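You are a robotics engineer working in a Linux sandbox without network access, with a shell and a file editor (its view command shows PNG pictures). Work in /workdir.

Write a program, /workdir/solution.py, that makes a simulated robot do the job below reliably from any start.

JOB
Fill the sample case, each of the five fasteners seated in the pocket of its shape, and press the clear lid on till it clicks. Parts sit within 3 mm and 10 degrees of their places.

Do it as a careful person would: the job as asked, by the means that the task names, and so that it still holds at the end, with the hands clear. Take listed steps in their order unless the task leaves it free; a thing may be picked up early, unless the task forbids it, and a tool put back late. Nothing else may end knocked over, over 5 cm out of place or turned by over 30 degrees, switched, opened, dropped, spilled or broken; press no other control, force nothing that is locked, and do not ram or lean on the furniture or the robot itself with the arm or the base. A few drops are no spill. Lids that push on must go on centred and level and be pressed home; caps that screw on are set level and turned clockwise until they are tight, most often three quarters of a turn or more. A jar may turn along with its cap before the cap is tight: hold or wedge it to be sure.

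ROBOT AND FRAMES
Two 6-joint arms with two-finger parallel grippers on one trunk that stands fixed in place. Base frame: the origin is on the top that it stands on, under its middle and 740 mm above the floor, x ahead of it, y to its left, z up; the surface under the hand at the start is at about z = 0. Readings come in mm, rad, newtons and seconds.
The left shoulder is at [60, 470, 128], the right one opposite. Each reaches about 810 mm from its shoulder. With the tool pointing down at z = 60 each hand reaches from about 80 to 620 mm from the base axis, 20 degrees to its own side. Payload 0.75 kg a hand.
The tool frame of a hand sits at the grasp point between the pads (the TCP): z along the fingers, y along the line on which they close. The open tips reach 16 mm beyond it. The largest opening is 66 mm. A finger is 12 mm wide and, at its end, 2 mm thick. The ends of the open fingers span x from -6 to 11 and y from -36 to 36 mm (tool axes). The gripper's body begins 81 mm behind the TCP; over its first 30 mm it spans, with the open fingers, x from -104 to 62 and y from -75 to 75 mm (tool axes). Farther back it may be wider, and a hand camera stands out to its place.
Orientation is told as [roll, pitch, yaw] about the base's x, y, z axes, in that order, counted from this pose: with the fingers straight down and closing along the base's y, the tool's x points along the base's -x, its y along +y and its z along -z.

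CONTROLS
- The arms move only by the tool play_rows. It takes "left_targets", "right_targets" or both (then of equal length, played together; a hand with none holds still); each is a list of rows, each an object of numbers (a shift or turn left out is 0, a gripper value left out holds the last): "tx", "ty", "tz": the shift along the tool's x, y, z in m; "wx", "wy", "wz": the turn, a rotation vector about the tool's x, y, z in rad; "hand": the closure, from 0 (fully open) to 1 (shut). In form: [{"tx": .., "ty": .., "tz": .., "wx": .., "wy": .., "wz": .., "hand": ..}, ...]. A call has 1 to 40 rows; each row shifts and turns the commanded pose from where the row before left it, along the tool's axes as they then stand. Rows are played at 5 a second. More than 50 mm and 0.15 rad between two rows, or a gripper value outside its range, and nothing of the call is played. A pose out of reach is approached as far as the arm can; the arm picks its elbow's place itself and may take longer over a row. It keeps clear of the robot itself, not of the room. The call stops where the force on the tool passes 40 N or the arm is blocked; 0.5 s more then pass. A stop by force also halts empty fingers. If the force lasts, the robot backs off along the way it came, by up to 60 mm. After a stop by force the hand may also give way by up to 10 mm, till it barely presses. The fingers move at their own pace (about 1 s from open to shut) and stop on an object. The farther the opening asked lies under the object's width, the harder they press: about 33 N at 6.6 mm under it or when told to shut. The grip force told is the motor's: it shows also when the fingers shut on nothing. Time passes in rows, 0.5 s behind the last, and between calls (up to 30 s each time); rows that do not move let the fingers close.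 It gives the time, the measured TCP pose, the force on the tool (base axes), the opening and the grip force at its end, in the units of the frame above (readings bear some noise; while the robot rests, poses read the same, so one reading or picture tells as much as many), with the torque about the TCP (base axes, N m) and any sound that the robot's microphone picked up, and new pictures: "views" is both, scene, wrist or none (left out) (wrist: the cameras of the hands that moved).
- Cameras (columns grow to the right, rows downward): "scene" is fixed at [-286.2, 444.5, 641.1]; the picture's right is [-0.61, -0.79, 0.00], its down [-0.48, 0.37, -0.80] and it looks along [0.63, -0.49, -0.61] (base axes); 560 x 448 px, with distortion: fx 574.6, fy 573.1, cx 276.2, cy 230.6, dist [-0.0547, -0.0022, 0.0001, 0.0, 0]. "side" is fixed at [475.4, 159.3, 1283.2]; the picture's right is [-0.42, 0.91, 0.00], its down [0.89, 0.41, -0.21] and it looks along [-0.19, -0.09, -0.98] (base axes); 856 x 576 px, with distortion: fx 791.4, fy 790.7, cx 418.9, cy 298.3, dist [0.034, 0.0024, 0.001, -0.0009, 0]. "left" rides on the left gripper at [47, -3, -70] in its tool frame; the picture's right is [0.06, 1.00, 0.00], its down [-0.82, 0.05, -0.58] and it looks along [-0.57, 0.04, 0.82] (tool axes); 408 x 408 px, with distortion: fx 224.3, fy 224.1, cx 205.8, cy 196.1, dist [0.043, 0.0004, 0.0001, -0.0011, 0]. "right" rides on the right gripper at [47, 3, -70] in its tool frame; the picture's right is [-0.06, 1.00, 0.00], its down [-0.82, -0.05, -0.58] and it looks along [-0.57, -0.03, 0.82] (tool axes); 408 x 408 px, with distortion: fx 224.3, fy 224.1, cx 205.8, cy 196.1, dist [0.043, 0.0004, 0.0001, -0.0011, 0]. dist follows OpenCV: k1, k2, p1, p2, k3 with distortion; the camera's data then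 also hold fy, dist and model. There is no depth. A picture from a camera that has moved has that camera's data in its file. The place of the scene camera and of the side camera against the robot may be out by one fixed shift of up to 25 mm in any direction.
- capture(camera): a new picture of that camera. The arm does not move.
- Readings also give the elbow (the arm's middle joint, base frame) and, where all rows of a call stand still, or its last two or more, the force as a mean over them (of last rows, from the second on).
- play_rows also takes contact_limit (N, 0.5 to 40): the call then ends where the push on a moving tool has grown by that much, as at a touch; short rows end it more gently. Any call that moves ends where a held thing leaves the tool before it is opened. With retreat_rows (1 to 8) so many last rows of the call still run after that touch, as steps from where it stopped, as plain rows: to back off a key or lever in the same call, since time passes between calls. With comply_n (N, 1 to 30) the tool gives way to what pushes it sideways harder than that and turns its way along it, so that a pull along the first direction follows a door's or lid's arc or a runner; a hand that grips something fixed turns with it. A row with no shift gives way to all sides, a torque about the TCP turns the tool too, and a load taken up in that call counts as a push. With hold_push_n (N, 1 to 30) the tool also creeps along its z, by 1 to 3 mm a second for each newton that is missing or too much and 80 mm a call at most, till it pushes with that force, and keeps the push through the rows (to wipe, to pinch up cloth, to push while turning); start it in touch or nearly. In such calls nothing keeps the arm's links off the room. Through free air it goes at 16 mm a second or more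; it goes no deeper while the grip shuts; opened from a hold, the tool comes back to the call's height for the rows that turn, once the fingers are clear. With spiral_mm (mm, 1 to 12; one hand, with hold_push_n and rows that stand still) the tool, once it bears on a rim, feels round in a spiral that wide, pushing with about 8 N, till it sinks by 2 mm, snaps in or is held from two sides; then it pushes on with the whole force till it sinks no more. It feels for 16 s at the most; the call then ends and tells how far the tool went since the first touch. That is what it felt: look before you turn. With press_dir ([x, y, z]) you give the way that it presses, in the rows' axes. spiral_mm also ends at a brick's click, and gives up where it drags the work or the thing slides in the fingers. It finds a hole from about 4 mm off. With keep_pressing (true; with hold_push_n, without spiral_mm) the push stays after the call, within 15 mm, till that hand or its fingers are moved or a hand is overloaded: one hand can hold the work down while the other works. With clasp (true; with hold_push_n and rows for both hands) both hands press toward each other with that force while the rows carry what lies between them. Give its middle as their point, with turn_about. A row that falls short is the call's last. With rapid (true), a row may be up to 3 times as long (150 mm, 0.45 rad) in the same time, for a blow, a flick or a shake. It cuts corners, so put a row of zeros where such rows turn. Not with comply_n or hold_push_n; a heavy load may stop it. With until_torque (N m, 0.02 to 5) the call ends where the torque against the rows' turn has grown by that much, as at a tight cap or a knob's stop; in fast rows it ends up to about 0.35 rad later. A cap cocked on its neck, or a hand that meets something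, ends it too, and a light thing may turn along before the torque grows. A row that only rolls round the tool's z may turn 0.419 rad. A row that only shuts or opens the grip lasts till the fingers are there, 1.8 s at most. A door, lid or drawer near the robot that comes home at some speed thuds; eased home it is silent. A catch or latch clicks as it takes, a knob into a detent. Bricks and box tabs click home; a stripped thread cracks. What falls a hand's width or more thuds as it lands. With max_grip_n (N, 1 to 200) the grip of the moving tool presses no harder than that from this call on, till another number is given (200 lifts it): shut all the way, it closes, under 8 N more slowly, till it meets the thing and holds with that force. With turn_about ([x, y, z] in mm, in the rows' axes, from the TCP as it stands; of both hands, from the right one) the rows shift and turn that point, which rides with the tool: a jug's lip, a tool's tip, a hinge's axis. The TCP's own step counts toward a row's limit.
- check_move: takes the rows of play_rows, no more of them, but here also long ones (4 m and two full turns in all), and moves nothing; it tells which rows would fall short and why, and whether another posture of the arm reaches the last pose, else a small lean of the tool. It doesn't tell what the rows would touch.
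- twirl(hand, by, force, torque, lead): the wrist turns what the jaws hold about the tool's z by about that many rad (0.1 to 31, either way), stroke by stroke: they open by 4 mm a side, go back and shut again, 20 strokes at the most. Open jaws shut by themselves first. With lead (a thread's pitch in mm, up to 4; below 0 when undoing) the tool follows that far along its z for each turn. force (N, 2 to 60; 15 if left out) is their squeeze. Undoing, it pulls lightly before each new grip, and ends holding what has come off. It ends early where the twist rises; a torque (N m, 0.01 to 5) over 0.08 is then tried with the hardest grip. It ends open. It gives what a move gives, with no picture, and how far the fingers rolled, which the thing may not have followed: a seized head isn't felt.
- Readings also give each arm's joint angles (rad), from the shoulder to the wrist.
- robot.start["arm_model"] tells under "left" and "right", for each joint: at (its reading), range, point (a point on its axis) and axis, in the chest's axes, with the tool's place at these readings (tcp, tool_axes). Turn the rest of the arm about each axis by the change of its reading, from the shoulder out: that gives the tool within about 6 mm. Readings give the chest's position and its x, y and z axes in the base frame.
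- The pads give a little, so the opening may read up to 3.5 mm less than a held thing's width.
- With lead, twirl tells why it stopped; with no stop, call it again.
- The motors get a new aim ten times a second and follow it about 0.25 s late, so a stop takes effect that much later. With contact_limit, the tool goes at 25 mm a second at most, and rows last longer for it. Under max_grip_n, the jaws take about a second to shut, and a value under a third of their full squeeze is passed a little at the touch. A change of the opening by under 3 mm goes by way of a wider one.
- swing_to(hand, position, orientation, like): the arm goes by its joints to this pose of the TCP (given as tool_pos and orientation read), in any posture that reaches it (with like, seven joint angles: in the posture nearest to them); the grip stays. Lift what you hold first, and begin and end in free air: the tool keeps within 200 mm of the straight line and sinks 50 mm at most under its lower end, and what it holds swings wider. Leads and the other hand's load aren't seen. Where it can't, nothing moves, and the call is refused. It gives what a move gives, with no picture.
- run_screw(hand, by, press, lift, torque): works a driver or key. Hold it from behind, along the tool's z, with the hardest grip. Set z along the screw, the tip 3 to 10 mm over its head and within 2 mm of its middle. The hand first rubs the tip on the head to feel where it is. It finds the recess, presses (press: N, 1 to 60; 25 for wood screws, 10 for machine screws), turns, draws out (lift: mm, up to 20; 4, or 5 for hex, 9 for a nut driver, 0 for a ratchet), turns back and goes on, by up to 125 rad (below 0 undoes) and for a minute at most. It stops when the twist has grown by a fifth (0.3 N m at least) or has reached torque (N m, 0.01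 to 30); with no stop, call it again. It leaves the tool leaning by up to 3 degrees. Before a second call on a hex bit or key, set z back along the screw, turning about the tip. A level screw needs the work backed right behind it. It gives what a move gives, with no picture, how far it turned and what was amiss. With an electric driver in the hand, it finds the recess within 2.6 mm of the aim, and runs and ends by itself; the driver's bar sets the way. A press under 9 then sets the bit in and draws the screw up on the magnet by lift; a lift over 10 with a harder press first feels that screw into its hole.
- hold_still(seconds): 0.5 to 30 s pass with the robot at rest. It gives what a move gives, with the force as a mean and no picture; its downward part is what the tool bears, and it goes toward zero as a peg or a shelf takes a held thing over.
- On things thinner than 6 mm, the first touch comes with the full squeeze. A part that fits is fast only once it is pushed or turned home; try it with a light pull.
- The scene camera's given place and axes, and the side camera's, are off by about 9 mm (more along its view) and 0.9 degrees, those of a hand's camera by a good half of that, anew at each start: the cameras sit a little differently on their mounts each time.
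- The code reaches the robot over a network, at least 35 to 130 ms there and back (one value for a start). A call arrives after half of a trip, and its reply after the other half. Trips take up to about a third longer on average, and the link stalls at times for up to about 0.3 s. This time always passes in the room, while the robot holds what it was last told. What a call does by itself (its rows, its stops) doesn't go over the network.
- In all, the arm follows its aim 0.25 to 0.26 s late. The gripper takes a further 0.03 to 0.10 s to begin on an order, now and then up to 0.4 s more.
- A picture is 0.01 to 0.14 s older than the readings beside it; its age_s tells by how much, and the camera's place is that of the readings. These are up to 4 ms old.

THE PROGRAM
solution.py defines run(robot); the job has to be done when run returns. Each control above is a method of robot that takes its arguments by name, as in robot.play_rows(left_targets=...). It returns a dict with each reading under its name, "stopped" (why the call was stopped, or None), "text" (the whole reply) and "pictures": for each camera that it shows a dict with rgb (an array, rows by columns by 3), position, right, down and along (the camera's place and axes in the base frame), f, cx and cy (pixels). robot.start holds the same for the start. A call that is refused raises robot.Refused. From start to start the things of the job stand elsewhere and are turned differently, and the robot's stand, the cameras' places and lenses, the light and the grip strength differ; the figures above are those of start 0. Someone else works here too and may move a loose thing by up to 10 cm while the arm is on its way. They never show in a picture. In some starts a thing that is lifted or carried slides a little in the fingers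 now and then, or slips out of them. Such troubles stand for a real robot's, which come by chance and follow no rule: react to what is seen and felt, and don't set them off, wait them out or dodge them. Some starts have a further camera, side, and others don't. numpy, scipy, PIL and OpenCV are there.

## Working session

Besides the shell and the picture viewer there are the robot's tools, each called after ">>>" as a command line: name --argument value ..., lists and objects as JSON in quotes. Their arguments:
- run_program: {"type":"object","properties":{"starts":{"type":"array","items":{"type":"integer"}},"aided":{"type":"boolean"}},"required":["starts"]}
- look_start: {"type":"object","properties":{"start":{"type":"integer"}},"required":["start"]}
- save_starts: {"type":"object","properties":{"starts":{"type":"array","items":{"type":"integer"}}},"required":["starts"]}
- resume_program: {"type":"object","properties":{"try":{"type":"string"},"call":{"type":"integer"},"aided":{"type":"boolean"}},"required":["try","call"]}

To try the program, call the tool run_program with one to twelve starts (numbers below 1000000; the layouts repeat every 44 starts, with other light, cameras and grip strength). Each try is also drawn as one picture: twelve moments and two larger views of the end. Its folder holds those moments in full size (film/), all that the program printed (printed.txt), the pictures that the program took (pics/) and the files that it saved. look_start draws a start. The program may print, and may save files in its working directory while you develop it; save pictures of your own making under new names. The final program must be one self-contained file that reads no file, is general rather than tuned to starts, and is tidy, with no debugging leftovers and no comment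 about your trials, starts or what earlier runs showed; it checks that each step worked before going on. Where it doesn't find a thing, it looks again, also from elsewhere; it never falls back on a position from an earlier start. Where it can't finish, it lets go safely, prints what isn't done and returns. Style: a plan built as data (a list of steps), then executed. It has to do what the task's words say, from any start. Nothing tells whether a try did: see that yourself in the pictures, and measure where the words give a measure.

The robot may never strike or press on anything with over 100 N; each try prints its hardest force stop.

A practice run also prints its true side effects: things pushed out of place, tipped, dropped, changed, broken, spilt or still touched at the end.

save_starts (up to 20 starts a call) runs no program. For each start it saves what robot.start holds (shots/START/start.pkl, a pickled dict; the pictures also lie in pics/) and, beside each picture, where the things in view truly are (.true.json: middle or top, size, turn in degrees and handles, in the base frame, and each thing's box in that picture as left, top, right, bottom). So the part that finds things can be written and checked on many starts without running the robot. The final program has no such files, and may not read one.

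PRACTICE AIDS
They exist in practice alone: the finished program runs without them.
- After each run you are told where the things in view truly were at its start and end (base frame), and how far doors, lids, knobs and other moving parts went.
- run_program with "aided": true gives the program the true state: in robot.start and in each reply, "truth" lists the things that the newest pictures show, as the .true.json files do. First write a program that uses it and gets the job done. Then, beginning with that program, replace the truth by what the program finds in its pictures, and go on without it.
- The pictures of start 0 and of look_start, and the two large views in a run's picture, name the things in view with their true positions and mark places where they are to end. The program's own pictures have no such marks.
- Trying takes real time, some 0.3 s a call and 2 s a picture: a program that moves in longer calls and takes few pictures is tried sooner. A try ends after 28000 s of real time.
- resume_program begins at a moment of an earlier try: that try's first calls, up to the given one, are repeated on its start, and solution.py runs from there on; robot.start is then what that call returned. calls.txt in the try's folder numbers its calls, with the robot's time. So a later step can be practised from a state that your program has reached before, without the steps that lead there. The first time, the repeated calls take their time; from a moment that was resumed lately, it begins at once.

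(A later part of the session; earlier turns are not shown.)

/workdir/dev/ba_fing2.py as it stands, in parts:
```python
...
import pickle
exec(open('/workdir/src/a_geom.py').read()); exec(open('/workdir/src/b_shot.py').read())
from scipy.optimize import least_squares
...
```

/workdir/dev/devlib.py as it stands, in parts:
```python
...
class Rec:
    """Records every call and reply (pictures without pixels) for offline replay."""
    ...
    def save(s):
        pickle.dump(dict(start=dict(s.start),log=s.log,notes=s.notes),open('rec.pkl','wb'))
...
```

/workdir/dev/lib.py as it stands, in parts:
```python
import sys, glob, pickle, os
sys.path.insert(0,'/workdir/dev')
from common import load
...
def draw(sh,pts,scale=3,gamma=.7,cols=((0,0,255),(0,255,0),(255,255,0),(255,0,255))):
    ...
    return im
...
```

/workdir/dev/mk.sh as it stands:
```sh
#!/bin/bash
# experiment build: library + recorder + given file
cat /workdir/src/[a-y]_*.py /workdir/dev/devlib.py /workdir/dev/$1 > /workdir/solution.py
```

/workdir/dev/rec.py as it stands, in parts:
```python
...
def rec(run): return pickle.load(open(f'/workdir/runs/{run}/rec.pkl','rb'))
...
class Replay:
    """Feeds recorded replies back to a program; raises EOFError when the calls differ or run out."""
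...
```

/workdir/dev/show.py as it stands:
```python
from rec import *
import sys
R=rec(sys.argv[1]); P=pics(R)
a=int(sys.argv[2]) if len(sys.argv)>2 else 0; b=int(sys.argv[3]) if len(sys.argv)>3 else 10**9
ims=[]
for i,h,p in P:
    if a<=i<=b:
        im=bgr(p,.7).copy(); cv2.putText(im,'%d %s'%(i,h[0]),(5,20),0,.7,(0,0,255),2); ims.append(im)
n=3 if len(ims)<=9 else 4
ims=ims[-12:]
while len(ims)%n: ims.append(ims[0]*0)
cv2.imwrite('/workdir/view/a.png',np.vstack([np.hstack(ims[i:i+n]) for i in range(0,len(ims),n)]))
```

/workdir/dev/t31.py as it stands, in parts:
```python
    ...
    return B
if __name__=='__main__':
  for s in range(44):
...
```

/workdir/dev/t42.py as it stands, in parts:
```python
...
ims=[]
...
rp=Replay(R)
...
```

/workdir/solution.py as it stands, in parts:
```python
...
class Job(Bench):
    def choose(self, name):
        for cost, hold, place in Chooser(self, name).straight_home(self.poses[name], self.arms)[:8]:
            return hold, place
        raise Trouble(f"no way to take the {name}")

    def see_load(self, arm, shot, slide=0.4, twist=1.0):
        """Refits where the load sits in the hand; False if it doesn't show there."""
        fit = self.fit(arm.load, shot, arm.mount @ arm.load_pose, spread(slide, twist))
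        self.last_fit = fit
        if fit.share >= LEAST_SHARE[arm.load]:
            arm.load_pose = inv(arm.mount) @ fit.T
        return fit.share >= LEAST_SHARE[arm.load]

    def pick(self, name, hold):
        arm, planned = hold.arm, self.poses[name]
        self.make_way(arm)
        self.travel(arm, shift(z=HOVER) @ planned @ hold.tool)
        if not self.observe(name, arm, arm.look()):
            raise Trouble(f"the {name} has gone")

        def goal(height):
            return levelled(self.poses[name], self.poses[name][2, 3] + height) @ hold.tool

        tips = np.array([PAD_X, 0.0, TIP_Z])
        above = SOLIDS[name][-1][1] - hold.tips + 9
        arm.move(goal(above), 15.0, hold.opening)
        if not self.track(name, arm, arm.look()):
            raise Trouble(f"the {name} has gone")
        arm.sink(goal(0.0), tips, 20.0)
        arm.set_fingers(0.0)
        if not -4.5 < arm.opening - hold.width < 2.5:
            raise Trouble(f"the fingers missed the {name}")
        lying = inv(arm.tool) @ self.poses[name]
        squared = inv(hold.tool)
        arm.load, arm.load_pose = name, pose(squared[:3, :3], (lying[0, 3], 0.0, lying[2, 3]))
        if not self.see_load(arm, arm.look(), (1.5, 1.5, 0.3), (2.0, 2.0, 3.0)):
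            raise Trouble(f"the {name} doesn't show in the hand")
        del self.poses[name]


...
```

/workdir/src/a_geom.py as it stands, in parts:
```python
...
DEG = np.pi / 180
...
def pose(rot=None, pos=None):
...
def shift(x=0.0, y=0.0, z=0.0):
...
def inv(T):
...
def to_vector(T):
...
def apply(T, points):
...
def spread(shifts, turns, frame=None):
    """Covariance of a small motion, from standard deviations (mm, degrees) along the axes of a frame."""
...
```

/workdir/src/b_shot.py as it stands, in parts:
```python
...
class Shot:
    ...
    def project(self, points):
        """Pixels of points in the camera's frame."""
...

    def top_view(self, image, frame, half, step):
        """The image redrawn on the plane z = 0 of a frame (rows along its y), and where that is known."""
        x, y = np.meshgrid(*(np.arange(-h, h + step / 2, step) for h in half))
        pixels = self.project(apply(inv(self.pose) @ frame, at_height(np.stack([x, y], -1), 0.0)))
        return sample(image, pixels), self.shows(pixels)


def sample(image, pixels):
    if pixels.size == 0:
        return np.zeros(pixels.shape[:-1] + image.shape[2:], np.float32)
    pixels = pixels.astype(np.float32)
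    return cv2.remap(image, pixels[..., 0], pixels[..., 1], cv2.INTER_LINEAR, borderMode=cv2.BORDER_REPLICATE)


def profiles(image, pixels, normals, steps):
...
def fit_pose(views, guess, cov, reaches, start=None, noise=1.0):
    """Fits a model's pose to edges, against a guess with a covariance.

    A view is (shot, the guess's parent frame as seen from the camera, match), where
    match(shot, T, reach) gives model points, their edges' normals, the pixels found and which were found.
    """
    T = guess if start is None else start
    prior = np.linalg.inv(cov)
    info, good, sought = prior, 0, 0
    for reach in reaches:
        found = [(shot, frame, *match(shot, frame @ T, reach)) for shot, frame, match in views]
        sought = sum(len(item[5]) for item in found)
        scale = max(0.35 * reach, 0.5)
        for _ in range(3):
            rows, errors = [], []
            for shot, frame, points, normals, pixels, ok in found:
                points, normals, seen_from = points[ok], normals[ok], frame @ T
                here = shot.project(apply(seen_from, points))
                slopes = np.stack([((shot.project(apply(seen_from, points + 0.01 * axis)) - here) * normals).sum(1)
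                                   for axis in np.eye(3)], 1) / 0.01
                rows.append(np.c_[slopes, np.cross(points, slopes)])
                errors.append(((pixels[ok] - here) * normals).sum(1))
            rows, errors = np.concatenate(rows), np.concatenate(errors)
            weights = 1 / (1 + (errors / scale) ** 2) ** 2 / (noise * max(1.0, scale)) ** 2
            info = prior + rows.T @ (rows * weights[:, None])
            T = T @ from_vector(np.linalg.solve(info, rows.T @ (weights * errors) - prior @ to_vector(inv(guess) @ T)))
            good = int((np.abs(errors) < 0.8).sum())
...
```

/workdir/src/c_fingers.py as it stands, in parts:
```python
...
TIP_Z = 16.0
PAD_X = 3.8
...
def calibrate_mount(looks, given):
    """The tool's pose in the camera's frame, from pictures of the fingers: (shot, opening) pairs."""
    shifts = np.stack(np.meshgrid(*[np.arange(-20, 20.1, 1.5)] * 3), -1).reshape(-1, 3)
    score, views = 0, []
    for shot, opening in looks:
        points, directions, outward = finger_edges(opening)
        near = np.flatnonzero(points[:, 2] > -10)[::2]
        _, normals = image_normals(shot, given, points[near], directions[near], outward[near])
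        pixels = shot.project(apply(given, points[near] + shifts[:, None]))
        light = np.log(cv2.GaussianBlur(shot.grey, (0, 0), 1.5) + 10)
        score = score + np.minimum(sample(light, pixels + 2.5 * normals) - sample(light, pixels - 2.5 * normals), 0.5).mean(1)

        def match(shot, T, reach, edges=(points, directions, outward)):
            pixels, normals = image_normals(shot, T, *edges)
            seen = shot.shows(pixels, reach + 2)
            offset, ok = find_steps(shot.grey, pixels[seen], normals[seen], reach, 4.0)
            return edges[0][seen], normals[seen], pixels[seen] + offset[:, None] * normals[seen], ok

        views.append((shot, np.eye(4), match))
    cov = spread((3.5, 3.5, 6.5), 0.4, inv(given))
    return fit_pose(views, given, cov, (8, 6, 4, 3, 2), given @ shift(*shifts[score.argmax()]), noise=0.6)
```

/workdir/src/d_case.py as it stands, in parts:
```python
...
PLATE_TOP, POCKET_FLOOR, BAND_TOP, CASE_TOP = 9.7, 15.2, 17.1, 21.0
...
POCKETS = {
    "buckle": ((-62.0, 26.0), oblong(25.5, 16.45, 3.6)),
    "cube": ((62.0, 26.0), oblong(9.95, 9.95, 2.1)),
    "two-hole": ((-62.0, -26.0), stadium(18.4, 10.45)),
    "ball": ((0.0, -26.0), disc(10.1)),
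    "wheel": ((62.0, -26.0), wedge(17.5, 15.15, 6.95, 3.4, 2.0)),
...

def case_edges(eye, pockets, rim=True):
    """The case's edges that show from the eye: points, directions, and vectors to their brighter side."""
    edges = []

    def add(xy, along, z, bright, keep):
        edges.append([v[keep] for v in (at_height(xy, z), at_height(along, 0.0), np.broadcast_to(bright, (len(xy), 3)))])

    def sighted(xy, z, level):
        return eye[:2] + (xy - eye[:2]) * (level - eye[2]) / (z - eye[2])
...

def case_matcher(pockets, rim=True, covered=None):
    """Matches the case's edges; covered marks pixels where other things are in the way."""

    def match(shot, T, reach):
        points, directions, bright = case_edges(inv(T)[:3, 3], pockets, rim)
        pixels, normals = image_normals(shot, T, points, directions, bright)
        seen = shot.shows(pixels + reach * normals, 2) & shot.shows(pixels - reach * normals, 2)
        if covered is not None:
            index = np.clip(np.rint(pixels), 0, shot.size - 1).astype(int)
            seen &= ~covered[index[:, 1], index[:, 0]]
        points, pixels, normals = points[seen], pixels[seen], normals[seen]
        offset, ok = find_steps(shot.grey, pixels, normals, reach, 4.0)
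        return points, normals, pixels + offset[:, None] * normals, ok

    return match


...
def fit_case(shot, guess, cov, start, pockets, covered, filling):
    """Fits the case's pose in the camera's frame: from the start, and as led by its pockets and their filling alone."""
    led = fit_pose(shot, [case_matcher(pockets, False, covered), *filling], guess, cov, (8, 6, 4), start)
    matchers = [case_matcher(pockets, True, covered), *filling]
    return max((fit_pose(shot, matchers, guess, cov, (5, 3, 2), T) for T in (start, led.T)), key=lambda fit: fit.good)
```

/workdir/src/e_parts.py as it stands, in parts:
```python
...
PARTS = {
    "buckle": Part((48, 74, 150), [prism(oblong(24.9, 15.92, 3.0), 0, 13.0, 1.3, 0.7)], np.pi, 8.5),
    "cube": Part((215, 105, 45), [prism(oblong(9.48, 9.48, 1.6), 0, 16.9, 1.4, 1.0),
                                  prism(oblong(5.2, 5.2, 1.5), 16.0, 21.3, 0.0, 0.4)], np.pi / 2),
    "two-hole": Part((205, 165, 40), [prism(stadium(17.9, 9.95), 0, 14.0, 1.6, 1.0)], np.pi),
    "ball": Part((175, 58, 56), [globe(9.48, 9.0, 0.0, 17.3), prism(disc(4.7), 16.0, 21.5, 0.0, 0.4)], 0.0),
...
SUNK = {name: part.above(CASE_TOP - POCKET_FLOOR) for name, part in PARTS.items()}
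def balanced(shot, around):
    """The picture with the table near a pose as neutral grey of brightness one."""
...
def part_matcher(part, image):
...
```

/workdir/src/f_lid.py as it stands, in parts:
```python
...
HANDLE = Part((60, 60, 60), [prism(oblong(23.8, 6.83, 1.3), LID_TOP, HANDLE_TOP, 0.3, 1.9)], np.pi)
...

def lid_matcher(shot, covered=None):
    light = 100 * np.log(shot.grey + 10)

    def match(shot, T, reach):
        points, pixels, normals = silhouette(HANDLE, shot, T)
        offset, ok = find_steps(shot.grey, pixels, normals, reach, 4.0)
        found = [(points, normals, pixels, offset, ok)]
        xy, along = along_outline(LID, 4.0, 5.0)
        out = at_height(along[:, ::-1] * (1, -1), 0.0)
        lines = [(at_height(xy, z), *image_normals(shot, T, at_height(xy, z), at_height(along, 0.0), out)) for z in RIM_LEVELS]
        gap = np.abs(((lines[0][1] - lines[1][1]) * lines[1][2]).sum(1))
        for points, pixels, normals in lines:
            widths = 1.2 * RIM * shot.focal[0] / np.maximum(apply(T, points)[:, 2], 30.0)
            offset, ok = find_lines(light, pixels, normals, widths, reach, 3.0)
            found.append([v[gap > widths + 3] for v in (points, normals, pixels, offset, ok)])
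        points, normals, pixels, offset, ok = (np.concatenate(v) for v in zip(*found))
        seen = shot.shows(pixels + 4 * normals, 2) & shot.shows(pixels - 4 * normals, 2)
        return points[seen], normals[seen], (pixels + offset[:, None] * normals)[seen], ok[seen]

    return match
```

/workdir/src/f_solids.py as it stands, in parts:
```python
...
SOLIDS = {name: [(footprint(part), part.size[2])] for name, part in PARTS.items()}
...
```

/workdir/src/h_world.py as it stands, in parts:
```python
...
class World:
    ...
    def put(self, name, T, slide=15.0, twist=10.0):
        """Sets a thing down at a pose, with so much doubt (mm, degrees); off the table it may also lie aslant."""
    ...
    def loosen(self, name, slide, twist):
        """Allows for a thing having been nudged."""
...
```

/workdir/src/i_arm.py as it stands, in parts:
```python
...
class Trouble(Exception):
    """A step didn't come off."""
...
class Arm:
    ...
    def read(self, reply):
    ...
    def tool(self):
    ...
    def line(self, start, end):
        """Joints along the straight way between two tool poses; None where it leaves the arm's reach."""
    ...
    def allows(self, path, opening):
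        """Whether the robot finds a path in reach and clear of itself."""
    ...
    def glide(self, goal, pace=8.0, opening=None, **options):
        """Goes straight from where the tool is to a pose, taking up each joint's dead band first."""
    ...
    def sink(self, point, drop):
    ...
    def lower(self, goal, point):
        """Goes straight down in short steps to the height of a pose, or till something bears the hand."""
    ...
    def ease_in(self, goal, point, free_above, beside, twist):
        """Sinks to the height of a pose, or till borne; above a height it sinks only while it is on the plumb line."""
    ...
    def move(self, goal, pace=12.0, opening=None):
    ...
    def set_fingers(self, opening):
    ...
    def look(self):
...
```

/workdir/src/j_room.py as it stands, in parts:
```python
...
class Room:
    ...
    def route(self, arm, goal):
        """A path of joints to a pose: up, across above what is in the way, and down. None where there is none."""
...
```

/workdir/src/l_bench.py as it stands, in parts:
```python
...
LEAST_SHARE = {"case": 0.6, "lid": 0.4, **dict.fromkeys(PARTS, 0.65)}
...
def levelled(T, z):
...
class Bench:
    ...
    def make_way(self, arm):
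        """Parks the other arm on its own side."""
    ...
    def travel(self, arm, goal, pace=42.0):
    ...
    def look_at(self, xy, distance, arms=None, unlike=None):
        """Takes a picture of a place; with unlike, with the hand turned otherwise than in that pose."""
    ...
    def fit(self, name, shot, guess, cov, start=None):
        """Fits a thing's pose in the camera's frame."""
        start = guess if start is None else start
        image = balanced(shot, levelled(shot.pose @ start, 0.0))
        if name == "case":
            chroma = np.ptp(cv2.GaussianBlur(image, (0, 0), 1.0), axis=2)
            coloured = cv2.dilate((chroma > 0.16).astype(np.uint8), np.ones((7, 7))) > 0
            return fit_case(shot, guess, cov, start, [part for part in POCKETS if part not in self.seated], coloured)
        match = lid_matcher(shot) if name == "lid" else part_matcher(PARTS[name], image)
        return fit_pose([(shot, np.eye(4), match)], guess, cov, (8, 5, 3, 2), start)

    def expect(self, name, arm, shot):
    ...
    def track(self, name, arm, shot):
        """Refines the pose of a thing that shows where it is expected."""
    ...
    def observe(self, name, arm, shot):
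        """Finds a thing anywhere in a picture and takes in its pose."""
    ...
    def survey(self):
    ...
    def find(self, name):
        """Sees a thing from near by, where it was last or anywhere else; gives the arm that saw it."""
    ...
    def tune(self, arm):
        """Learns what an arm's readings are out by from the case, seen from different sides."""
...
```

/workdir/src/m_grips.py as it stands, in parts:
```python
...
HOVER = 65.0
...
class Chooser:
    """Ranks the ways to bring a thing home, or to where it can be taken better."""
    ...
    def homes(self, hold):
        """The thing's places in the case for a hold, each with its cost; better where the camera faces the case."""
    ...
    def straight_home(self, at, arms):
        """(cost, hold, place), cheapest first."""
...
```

```bash
cd /workdir; python3 - <<'E'
def sub(f,a,b,n=1):
    s=open(f).read(); assert a in s,(f,a); open(f,'w').write(s.replace(a,b,n))
sub('src/b_shot.py','''    """Fits a model's pose to edges, against a guess with a covariance.

    A view is (shot, the guess's parent frame as seen from the camera, match), where
    match(shot, T, reach) gives model points, their edges' normals, the pixels found and which were found.
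''','''    """Fits a model's pose in the camera's frame to edges, against a guess with a covariance.

    A view is (shot, match), where match(shot, T, reach) gives model points, their edges' normals,
    the pixels found and which were found.
''')
sub('src/b_shot.py','''        found = [(shot, frame, *match(shot, frame @ T, reach)) for shot, frame, match in views]
        sought = sum(len(item[5]) for item in found)''','''        found = [(shot, *match(shot, T, reach)) for shot, match in views]
        sought = sum(len(item[-1]) for item in found)''')
sub('src/b_shot.py','''            for shot, frame, points, normals, pixels, ok in found:
                points, normals, seen_from = points[ok], normals[ok], frame @ T
                here = shot.project(apply(seen_from, points))
                slopes = np.stack([((shot.project(apply(seen_from, points + 0.01 * axis)) - here) * normals).sum(1)''','''            for shot, points, normals, pixels, ok in found:
                points, normals = points[ok], normals[ok]
                here = shot.project(apply(T, points))
                slopes = np.stack([((shot.project(apply(T, points + 0.01 * axis)) - here) * normals).sum(1)''')
sub('src/c_fingers.py','views.append((shot, np.eye(4), match))','views.append((shot, match))')
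sub('src/d_case.py','''    led = fit_pose(shot, [case_matcher(pockets, False, covered), *filling], guess, cov, (8, 6, 4), start)
    matchers = [case_matcher(pockets, True, covered), *filling]
    return max((fit_pose(shot, matchers, guess, cov, (5, 3, 2), T) for T in (start, led.T)), key=lambda fit: fit.good)
''','''    inner, whole = ([(shot, match) for match in (case_matcher(pockets, rim, covered), *filling)] for rim in (False, True))
    led = fit_pose(inner, guess, cov, (8, 6, 4), start)
    return max((fit_pose(whole, guess, cov, (5, 3, 2), T) for T in (start, led.T)), key=lambda fit: fit.good)
''')
sub('src/d_case.py','def case_matcher(pockets, rim=True, covered=None):','def case_matcher(pockets, rim, covered):')
sub('src/d_case.py','''        if covered is not None:
            index = np.clip(np.rint(pixels), 0, shot.size - 1).astype(int)
            seen &= ~covered[index[:, 1], index[:, 0]]
''','''        seen &= sample(covered, pixels) == 0
''')
sub('src/d_case.py','''    """Matches the case's edges; covered marks pixels where other things are in the way."""

''','''    """Matches the case's edges; covered marks pixels where other things are in the way."""

''')
sub('src/d_case.py','def case_edges(eye, pockets, rim=True):','def case_edges(eye, pockets, rim):')
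sub('src/b_shot.py','''        return np.zeros(pixels.shape[:-1] + image.shape[2:], np.float32)
    pixels = pixels.astype(np.float32)
    return cv2.remap(image, pixels[..., 0], pixels[..., 1], cv2.INTER_LINEAR, borderMode=cv2.BORDER_REPLICATE)
''','''        return np.zeros(pixels.shape[:-1] + image.shape[2:], np.float32)
    rows = pixels.astype(np.float32).reshape(len(pixels), -1, 2)
    values = cv2.remap(image, rows[..., 0], rows[..., 1], cv2.INTER_LINEAR, borderMode=cv2.BORDER_REPLICATE)
    return values.reshape(pixels.shape[:-1] + image.shape[2:])
''')
open('src/e_parts.py','a').write('''def filling_matcher(name, place, image):
    """Matches a seated fastener as a mark on the case."""
    own = part_matcher(SUNK[name], image)

    def match(shot, T, reach):
        points, *rest = own(shot, T @ place, reach)
        return [values[::3] for values in (apply(place, points), *rest)]

    return match


''')
sub('src/f_lid.py','def lid_matcher(shot, covered=None):','def lid_matcher(shot):')
sub('src/l_bench.py','''            coloured = cv2.dilate((chroma > 0.16).astype(np.uint8), np.ones((7, 7))) > 0
            return fit_case(shot, guess, cov, start, [part for part in POCKETS if part not in self.seated], coloured)
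        match = lid_matcher(shot) if name == "lid" else part_matcher(PARTS[name], image)
        return fit_pose([(shot, np.eye(4), match)], guess, cov, (8, 5, 3, 2), start)
''','''            covered = cv2.dilate((chroma > 0.16).astype(np.uint8), np.ones((7, 7)))
            filling = [filling_matcher(part, place, image) for part, place in self.seated.items() if part in PARTS]
            return fit_case(shot, guess, cov, start, [part for part in POCKETS if part not in self.seated], covered, filling)
        match = lid_matcher(shot) if name == "lid" else part_matcher(PARTS[name], image)
        return fit_pose([(shot, match)], guess, cov, (8, 5, 3, 2), start)
''')
sub('src/b_shot.py','''    def top_view(self''','''    def hide(self, points):
        """Marks what lies behind a convex thing, given by points in the camera's frame."""
        mask = np.zeros(self.grey.shape, np.uint8)
        cv2.fillConvexPoly(mask, cv2.convexHull(np.rint(self.project(points)).astype(np.int32)), 1)
        self.hidden = self.hidden | (cv2.dilate(mask, np.ones((5, 5))) > 0)

    def top_view(self''')
E
cat > src/n_job.py <<'E'
# ---------------------------------------------------------------- the job

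TIPS = np.array([PAD_X, 0.0, TIP_Z])


class Job(Bench):

    def holder(self, name):
        return next((arm for arm in self.arms if arm.load == name), None)

    # ------------------------------------------------------------ taking hold

    def see_load(self, arm, shot, slide=0.4, twist=0.7):
        """Refits where the load sits in the hand; False if it doesn't show there."""
        fit = self.fit(arm.load, shot, arm.mount @ arm.load_pose, spread(slide, twist))
        if fit.share < LEAST_SHARE[arm.load]:
            return False
        arm.load_pose = inv(arm.mount) @ fit.T
        shot.hide(apply(fit.T, PARTS.get(arm.load, HANDLE).corners))
        return True

    def reaches(self, arm, tool, opening):
        """Whether there is a way to above a pose and down to it."""
        above = shift(z=HOVER) @ tool
        path, down = self.room.route(arm, above), arm.line(above, tool)
        if path is None or down is None:
            return False
        self.make_way(arm)
        return arm.allows(np.r_[path, down], opening)

    def fetch(self, name):
        self.find(name)
        chooser = Chooser(self, name)
        for cost, hold, place in chooser.straight_home(self.poses[name], self.arms)[:8]:
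            if self.reaches(hold.arm, self.poses[name] @ hold.tool, hold.opening):
                self.pick(name, hold)
                return hold.arm
        raise Trouble(f"no way to take the {name}")

    def pick(self, name, hold):
        arm = hold.arm

        def goal(height):
            return levelled(self.poses[name], self.poses[name][2, 3] + height) @ hold.tool

        self.travel(arm, goal(HOVER))
        if not self.observe(name, arm, arm.look()):
            raise Trouble(f"the {name} has gone")
        arm.move(goal(SOLIDS[name][-1][1] - hold.tips + 9), 15.0, hold.opening)
        if not self.track(name, arm, arm.look()):
            raise Trouble(f"the {name} has gone")
        arm.move(goal(8.0), 8.0)
        arm.lower(goal(1.0), TIPS)
        arm.set_fingers(0.0)
        if not -4.5 < arm.opening - hold.width < 2.5:
            raise Trouble(f"the fingers missed the {name}")
        lying, squared = inv(arm.tool) @ self.poses[name], inv(hold.tool)
        arm.load, arm.load_pose, arm.hold = name, pose(squared[:3, :3], (lying[0, 3], 0.0, lying[2, 3])), hold
        if not self.see_load(arm, arm.look(), (1.5, 1.5, 0.3), (1.0, 1.0, 3.0)):
            arm.load = None
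            raise Trouble(f"the {name} doesn't show in the hand")
        del self.poses[name]

    # ------------------------------------------------------------ bringing home

    def sight(self, arm):
        """Takes a picture; refits the load in the hand and the case under it."""
        shot = arm.look()
        if not (self.see_load(arm, shot) or self.see_load(arm, shot, 3.0, 8.0)):
            raise Trouble(f"the {arm.load} doesn't show in the hand")
        if not (self.track("case", arm, shot) or self.observe("case", arm, shot)):
            raise Trouble("the case has gone")

    def over(self, arm, place, height):
        """The tool's pose with the load so high above a place in the case."""
        return self.poses["case"] @ shift(z=height) @ place @ inv(arm.load_pose)

    def offset(self, arm, place):
        """How far the load is from a place in the case: shifts and turns."""
        return to_vector(inv(self.poses["case"] @ place) @ arm.tool @ arm.load_pose)

    def carry(self, arm):
        """Brings the load above a place in the case; gives that place."""
        for _, place in sorted(Chooser(self, arm.load).homes(arm.hold), key=lambda home: home[0]):
            if self.reaches(arm, self.over(arm, place, 0.0), arm.hold.opening):
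                self.travel(arm, self.over(arm, place, HOVER))
                self.sight(arm)
                return place
        raise Trouble(f"no way into the case with the {arm.load}")

    def enter(self, arm, place):
        """Lowers the load past the case's top, looking and correcting on the way."""
        rim, lid = CASE_TOP - place[2, 3], arm.load == "lid"
        for _ in range(4):
            arm.move(self.over(arm, place, rim + 18))
            self.sight(arm)
            arm.move(self.over(arm, place, rim + 9), 6.0)
            arm.lower(self.over(arm, place, rim + 4.5), arm.load_pose[:3, 3])
            self.sight(arm)
            arm.ease_in(self.over(arm, place, rim - 3), arm.load_pose[:3, 3], 1.5, 0.35, 0.004 if lid else 0.012)
            self.world.loosen("case", 0.5, 0.3)
            self.sight(arm)
            offset = self.offset(arm, place)
            if offset[2] < rim - 1.5 or not lid and np.linalg.norm(offset[:2]) < 0.9:
                return
        raise Trouble(f"the {arm.load} doesn't go in")

    def let_go(self, arm):
        name, T = arm.load, arm.tool @ arm.load_pose
        arm.set_fingers(arm.hold.opening)
        arm.load = None
        self.world.put(name, T, 3.0, 5.0)
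        arm.move(shift(z=45) @ arm.tool)

    def check_seat(self, name, place, arm, shot):
        """Whether a fastener shows seated at a place in the case."""
        self.seated[name] = place
        if not (self.track("case", arm, shot) or self.observe("case", arm, shot)):
            raise Trouble("the case has gone")
        case = self.expect("case", arm, shot)[0]
        views = [(shot, part_matcher(SUNK[name], balanced(shot, self.poses["case"])))]
        fit = fit_pose(views, case @ place, spread((1.5, 1.5, 0.3), (1.0, 1.0, 4.0)), (8, 5, 3, 2))
        self.note = fit, to_vector(inv(case @ place) @ fit.T)
        return True

    def stow(self, name):
        arm = self.holder(name) or self.fetch(name)
        place = self.carry(arm)
        self.enter(arm, place)
        self.let_go(arm)
        self.check_seat(name, place, arm, arm.look())
E
cat > dev/e16.py <<'E'
def run(robot):
    R=Rec(robot); J=Job(R); out=open('exp.txt','w')
    def P(*a): print(*a,file=out,flush=True)
    np.set_printoptions(precision=2,suppress=True,linewidth=170,formatter={'float':lambda v:'%5.2f'%v})
    def vec(v): return np.r_[v[:3],v[3:]/DEG]
    def extra(r): return [l for l in r['text'].split('\n') if not l.startswith(('left','right','chest','time'))]
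    ofit=J.fit; fits=[]
    def fit(name,*a,**k):
        f=ofit(name,*a,**k); fits.append('%s %.2f/%d'%(name,f.share,f.good)); return f
    J.fit=fit
    osight=J.sight; cur={}
    def sight(arm):
        fits.clear(); pl=cur.get('p'); b=vec(J.offset(arm,pl)) if pl is not None else None
        try: osight(arm)
        finally: P('  ',len(R.log),b,vec(J.offset(arm,pl)) if pl is not None else None,arm.force,fits)
    J.sight=sight
    oenter=J.enter
    def enter(arm,place):
        cur['p']=place
        try: oenter(arm,place)
        finally: cur.clear()
    J.enter=enter
    try:
        J.survey(); J.tune(J.arms[0])
        for n in ('cube','buckle','two-hole','wheel','ball','lid'):
            for k in range(3):
                try:
                    if n!='lid':
                        J.stow(n); P(n,'seat %.2f'%J.note[0].share,vec(J.note[1]),'t=%.0f'%R.last['time'],len(R.log))
                    else:
                        arm=J.holder(n) or J.fetch(n); place=J.carry(arm); J.enter(arm,place)
                        for i in range(30):
                            arm.sink(arm.load_pose[:3,3],1.5); P('   press',vec(J.offset(arm,place)),arm.force,extra(arm.reply))
                            if arm.force[2]>30: break
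                        arm.look(); arm.move(shift(z=.5)@arm.tool); J.let_go(arm); arm.look()
                    break
                except Trouble as e:
                    P(n,'trouble',len(R.log),e)
                    for arm in J.arms:
                        if arm.tool[2,3]<100: arm.glide(shift(z=60)@arm.tool,opening=None if arm.load else 66)
        J.look_at(J.poses['case'][:2,3],270)
    finally: R.save()
E
bash dev/mk.sh e16.py; python3 -c "import solution"
```

```text
(no output)
```

>>> run_program --starts '[2]' --aided true

```text
start 2: the program ran to its end; ended at 337 s after 329 calls; force stops 0; side effects: sample lid is still touched; picture: runs/023_start2/film.png
truly, at the start (base frame, mm): sample case middle [365.0, 426.0, 11.0], turned -35.0 degrees; two-hole stopper middle [328.0, 185.0, 7.0], turned -67.0 degrees; ball stopper middle [342.0, 68.0, 11.0], turned 161.0 degrees; wheel stopper middle [193.0, 257.0, 7.0], turned -77.0 degrees; strap buckle middle [407.0, 172.0, 7.0], turned 71.0 degrees; cube stopper middle [227.0, 196.0, 11.0], turned -36.0 degrees; case lid middle [195.0, 32.0, 25.0], turned -107.0 degrees; scrap tray middle [335.0, -280.0, 13.0], turned -90.0 degrees; stock carton middle [655.0, 150.0, 50.0], turned -93.0 degrees
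truly, at the end (base frame, mm): sample case middle [364.0, 425.0, 11.0], turned -35.0 degrees; two-hole stopper middle [299.0, 439.0, 22.0], turned -35.0 degrees; ball stopper middle [349.0, 404.0, 26.0], turned 115.0 degrees; wheel stopper middle [401.0, 368.0, 22.0], turned -34.0 degrees; strap buckle middle [329.0, 482.0, 22.0], turned -35.0 degrees; cube stopper middle [430.0, 411.0, 26.0], turned 145.0 degrees; case lid middle [375.0, 410.0, 169.0], turned 111.0 degrees; dispenser foot middle [325.0, -480.0, 49.0], turned -90.0 degrees; scrap tray middle [335.0, -280.0, 13.0], turned -90.0 degrees; leaflet middle [604.0, -480.0, 133.0], turned -90.0 degrees; stock carton middle [645.0, 420.0, 60.0], turned -88.0 degrees; spool middle [305.0, -650.0, 29.0], turned -90.0 degrees; empty spool middle [415.0, -720.0, 29.0], turned -90.0 degrees; stock carton middle [655.0, 150.0, 50.0], turned -93.0 degrees
```

```bash
cd /workdir; cat runs/023_start2/exp.txt; cd dev; python3 show.py 023_start2 230 330
```

```text
   31 None None [-4.70  0.90 -1.30] ['cube 0.96/69', 'case 0.93/98']
   33 [ 0.58  1.22 24.22  0.19  0.11 -0.03] [ 0.57  1.11 23.86  0.05  0.10  0.13] [ 0.50 -0.40  3.40] ['cube 1.00/73', 'case 0.94/61']
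   37 [ 0.27 -0.05 10.68  0.32 -0.25  0.56] [ 0.27 -0.04 10.62  0.28 -0.21  0.62] [ 1.50 -0.70  2.80] ['cube 1.00/73', 'case 0.95/59']
   47 [ 0.33 -0.49  3.10  0.15 -0.29  0.61] [ 0.17 -0.40  3.42  0.11 -0.27  0.67] [-0.60 -1.40 10.70] ['cube 1.00/73', 'case 0.98/54']
cube seat 0.80 [ 0.73 -0.31  0.15  0.07  0.18  0.05] t=59 51
   69 None None [ 6.30  1.00  0.40] ['buckle 0.86/159', 'case 0.91/112']
   71 [ 0.26  0.59 25.22 -0.02 -0.38  0.71] [ 0.36  0.55 24.99 -0.00 -0.34  0.83] [ 1.20  0.10  2.70] ['buckle 0.89/165', 'case 0.90/120']
   75 [ 1.05 -1.38 10.72 -0.14 -0.13 -0.43] [ 0.95 -1.44 10.61 -0.23 -0.03 -0.37] [ 1.00 -0.10  3.00] ['buckle 0.95/177', 'case 0.84/107']
   96 [ 0.55  0.28  2.73  0.59 -0.01 -0.03] [ 0.30  0.20  2.74  0.59  0.23  0.06] [-2.20  0.40 11.00] ['buckle 0.97/180', 'case 0.91/97']
buckle seat 0.91 [ 0.45 -0.40  0.00 -0.01  1.15  0.08] t=111 100
   118 None None [ 6.40 -2.20  0.40] ['two-hole 0.98/93', 'case 0.73/101']
   120 [ 0.10  0.72 25.02  0.19  0.03 -0.05] [-0.04  0.23 24.76  0.05  0.34  0.07] [ 0.90 -1.30  3.90] ['two-hole 0.97/91', 'case 0.70/110']
   125 [-1.03  0.62 10.10  0.20  0.12  0.19] [-0.90  0.66 10.04  0.16  0.13  0.25] [ 1.10  0.50  2.80] ['two-hole 0.95/89', 'case 0.69/103']
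   148 [-0.08 -0.21  5.27 -0.28  0.01 -0.24] [-0.32 -0.09  5.18 -0.21  0.12 -0.22] [-3.40 -1.20 13.80] ['two-hole 0.91/87', 'case 0.72/104']
two-hole seat 0.97 [-0.68  0.21  0.04  0.07 -0.09 -0.07] t=157 152
   170 None None [-6.10  2.60 -1.60] ['wheel 1.00/130', 'case 0.84/106']
   172 [ 1.36 -1.60 24.97 -0.03 -0.11 -0.26] [ 1.07 -1.52 24.65 -0.11 -0.17 -0.15] [ 1.50  0.00  3.30] ['wheel 0.96/125', 'case 0.75/69']
   176 [ 0.29  0.79 10.23 -0.22  0.02  0.12] [ 0.06  0.85 10.00 -0.36 -0.04  0.13] [ 0.70 -0.60  3.10] ['wheel 0.96/125', 'case 0.74/67']
   196 [ 0.81 -0.10  1.99 -0.45 -0.02  0.41] [ 0.50  0.35  1.65 -0.39 -0.07  0.23] [-1.30  0.50  7.70] ['wheel 0.93/119', 'case 0.92/69']
wheel seat 0.76 [ 2.56 -0.08  0.37 -0.34  0.09  1.17] t=201 200
   219 None None [ 6.80 -2.30  0.00] ['ball 1.00/48', 'case 0.61/96']
   221 [ 0.57  0.05 25.36 -0.09 -0.16 -0.22] [ 0.04 -0.31 25.26 -0.29 -0.31 -0.25] [ 0.70  0.10  3.50] ['ball 1.00/49', 'case 0.51/66', 'case 0.61/79', 'case 0.16/20', 'case 0.57/74']
   225 [ 0.50 -0.09 10.79 -0.24 -0.20 -0.19] [-0.14 -0.38 10.47 -0.39 -0.31 -0.24] [ 0.70 -0.20  2.40] ['ball 1.00/48', 'case 0.58/66', 'case 0.64/73', 'case 0.27/30', 'case 0.58/66']
   233 [ 0.22 -0.05  4.15 -0.31 -0.32 -0.08] [-0.04 -0.28  4.14 -0.53 -0.41 -0.26] [-0.40  1.30 10.10] ['ball 1.00/48', 'case 0.64/68']
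ball seat 0.90 [-0.96 -1.01  0.10  0.08 -0.06  0.04] t=250 237
   255 None None [ 6.70 -0.70 -1.10] ['lid 0.81/154', 'case 0.67/75']
   257 [ 0.83 -0.66 32.10  0.04 -0.23  0.04] [ 0.65 -0.57 31.37 -0.03 -0.31  0.03] [ 1.00  1.30  1.40] ['lid 0.87/167', 'case 0.64/82']
   262 [-0.23 -1.06 16.12 -0.14  0.12 -0.04] [-0.47 -1.05 15.94 -0.12 -0.05  0.00] [ 1.00 -0.90  2.20] ['lid 0.89/170', 'case 0.62/83']
   282 [-0.32 -0.71  7.10  0.08 -0.03  0.01] [-0.50 -0.64  6.89  0.15 -0.03  0.08] [ 0.40 -0.10  2.30] ['lid 0.87/166', 'case 0.53/62', 'case 0.05/8', 'case 0.06/9']
lid trouble 282 the case has gone
   286 None None [-5.30  1.10 -3.20] ['lid 0.80/152', 'case 0.64/74']
   288 [ 0.17 -0.20 30.89 -0.20  0.13  0.12] [ 0.19 -0.08 30.64 -0.17 -0.04  0.20] [ 1.00  0.50  2.70] ['lid 0.86/164', 'case 0.62/80']
   292 [ 0.92 -0.15 15.99  0.28 -0.36 -0.07] [ 0.83 -0.26 15.81  0.32 -0.47 -0.07] [ 1.70 -0.40  0.70] ['lid 0.89/170', 'case 0.58/73', 'case 0.10/17', 'case 0.07/13']
lid trouble 292 the case has gone
   296 None None [ 0.60 -0.70  1.90] ['lid 0.79/155', 'case 0.62/70']
   298 [-1.17  1.18 29.72 -0.08  0.31  0.27] [-1.09  1.41 29.09  0.14  0.29  0.47] [ 1.10  0.40  2.50] ['lid 0.86/166', 'case 0.67/86']
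   303 [ 1.01 -2.33 16.03 -0.13 -0.38 -0.32] [ 1.22 -1.93 15.35  0.10 -0.74 -0.51] [ 0.20  0.70  1.60] ['lid 0.88/172', 'case 0.70/85']
   325 [ 0.43  0.37  8.25  0.89 -0.31  0.16] [-0.14 -0.01  8.02  0.45  0.33  0.34] [ 0.20  0.30  2.80] ['lid 0.88/172', 'case 0.59/66', 'case 0.06/10', 'case 0.08/11']
lid trouble 325 the case has gone
```

View /workdir/view/a.png

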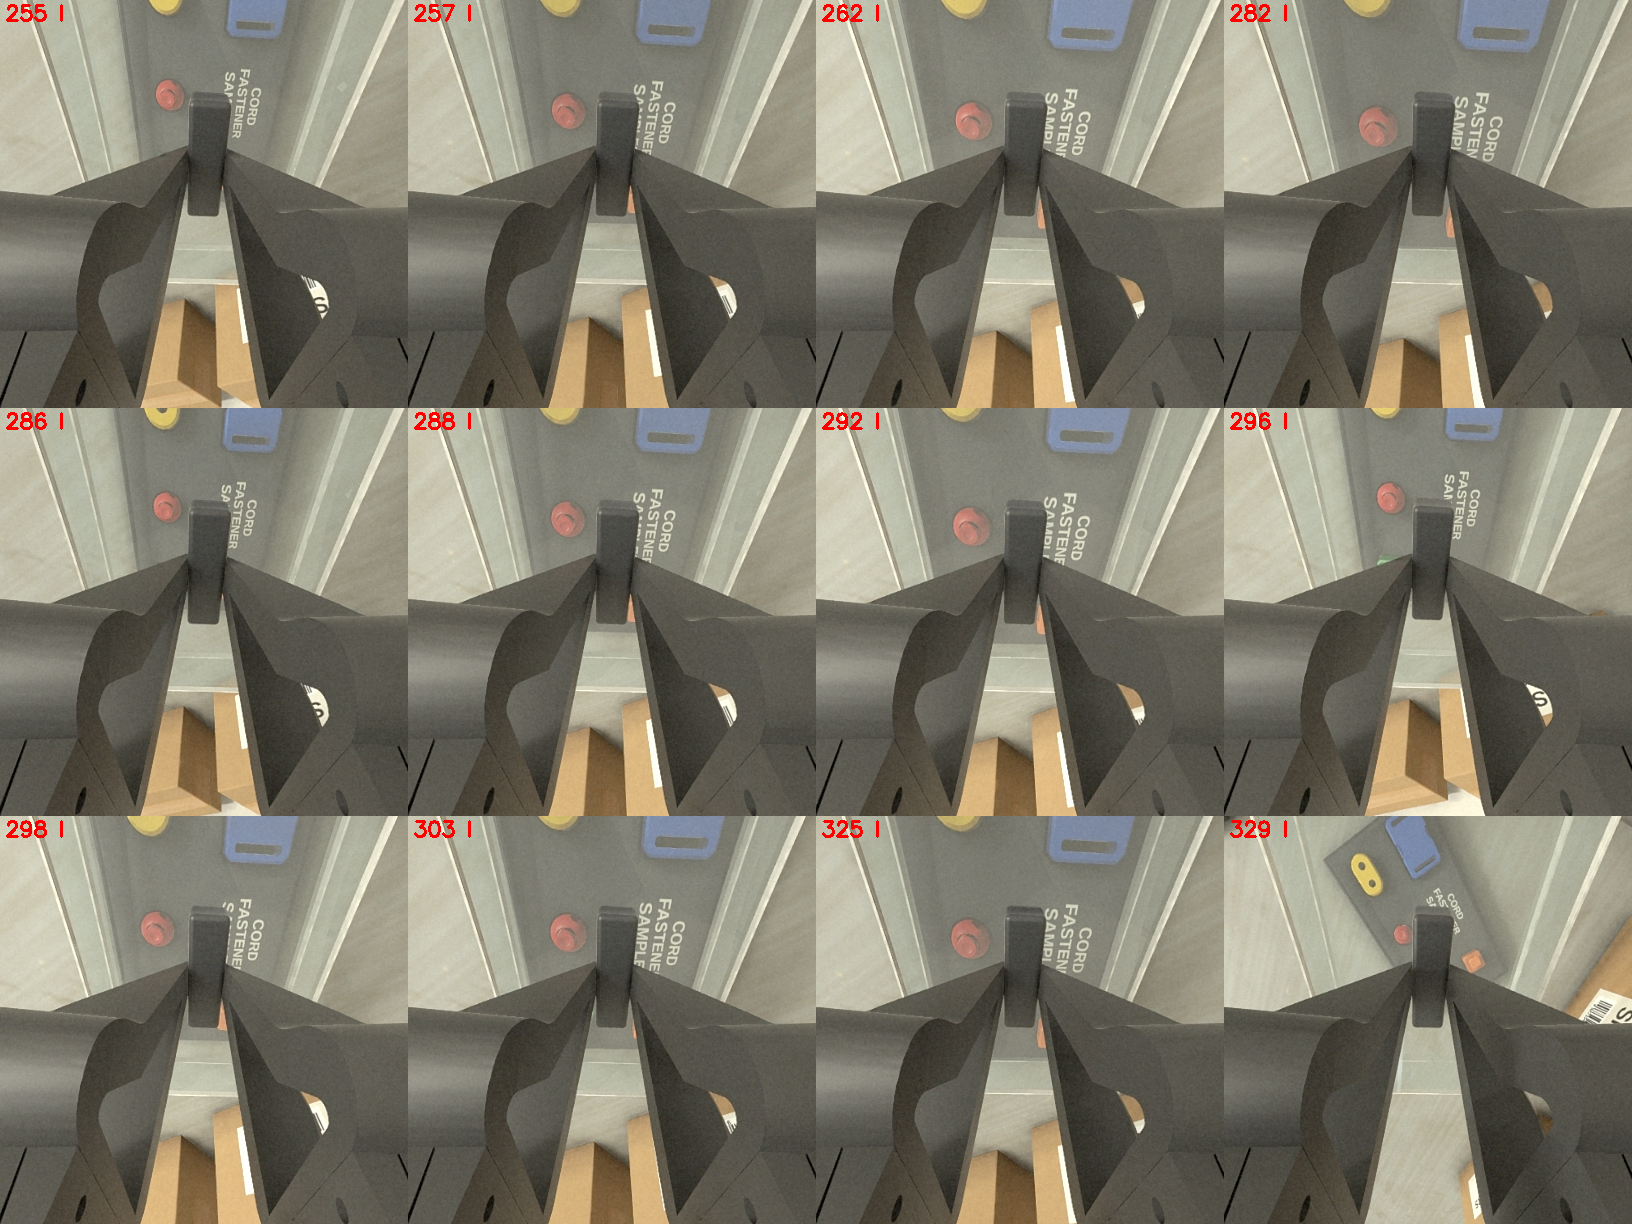

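```bash
cd /workdir/dev; cat t42.py; cat > ov.py <<'E'
"""Replays a run with the current sources (calls are not compared) and draws the last match of each fit at given calls."""
from rec import *
import sys
run=sys.argv[1]; calls=[int(c) for c in sys.argv[2].split(',')]; which=sys.argv[3] if len(sys.argv)>3 else 'case'
R=rec(run); rp=Replay(R,False)
src=open(f'/workdir/runs/{run}/solution.py').read()
G={'__name__':'x'}; exec(compile(src,'sol','exec'),G)
G['Rec'].save=lambda s:None
ofp=G['fit_pose']; ims={}
import inspect
def fp(views,guess,cov,reaches,start=None,noise=1.0):
    f=ofp(views,guess,cov,reaches,start,noise)
    fr=[x.function for x in inspect.stack()[:5]]
    kind='case' if 'fit_case' in fr else 'seat' if 'check_seat' in fr or 'seat' in fr else 'other'
    if rp.i in calls and kind==which and reaches[-1]<=2:
        good=[];bad=[];fo=[]
        for sh,m in views:
            p,n,px,ok=m(sh,f.T,2)
            here=sh.project(apply(f.T,p)); e=((px-here)*n).sum(1); g=ok&(np.abs(e)<.8)
            good+=list(here[g]); bad+=list(here[~g]); fo+=list(px[ok&~g])
        if rp.i not in ims or ims[rp.i][0]<f.good:
            im=draw(sh,[bad,good,fo],2); cv2.putText(im,'%d %.2f'%(rp.i,f.share),(5,25),0,.8,(0,0,255),2); ims[rp.i]=(f.good,im[:560])
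    return f
G['fit_pose']=fp
os.chdir('/tmp')
try: G['run'](rp)
except EOFError as e: print(e)
L=[v[1] for v in ims.values()]
while len(L)%2: L.append(L[0]*0)
cv2.imwrite('/workdir/view/a.png',np.vstack([np.hstack(L[i:i+2]) for i in range(0,len(L),2)]))
E
time python3 ov.py 023_start2 120,221,255,282,292,200
```

```text
from rec import *
import sys
R=rec('017_start2')
src=open('/workdir/runs/017_start2/solution.py').read()
G={}; exec(src,G)
os.chdir('/tmp')
ims=[]
Bn=G['Bench']; old=Bn.track
rp=Replay(R)
def track(s,name,arm,shot):
    if name=='case' and rp.i in (31,33,35,52):
        e=s.expect(name,arm,shot); f=s.fit(name,shot,*e[:2])
        v=to_vector(inv(e[0])@f.T)
        print(rp.i,f.share,f.good,v[:3],v[3:]/DEG,np.sqrt(np.diag(e[1]))[:3],np.sqrt(np.diag(f.cov))[:3])
        p,n,q,ok=G['case_matcher'](list(POCKETS))(shot,f.T,2)
        here=shot.project(apply(f.T,p))
        p2,n2,q2,ok2=G['lid_matcher'](shot)(shot,arm.mount@arm.load_pose,2)
        im=draw(shot,[here[~ok],q[ok],q2[ok2]],scale=2,gamma=1.0)[:620]
        ims.append(im)
    return old(s,name,arm,shot)
Bn.track=track
try: G['run'](rp)
except EOFError as e: print(e)
cv2.imwrite('/workdir/view/a.png',np.vstack([np.hstack(ims[:2]),np.hstack(ims[2:])]))
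real	0m13.883s
user	0m13.795s
sys	0m0.280s
```

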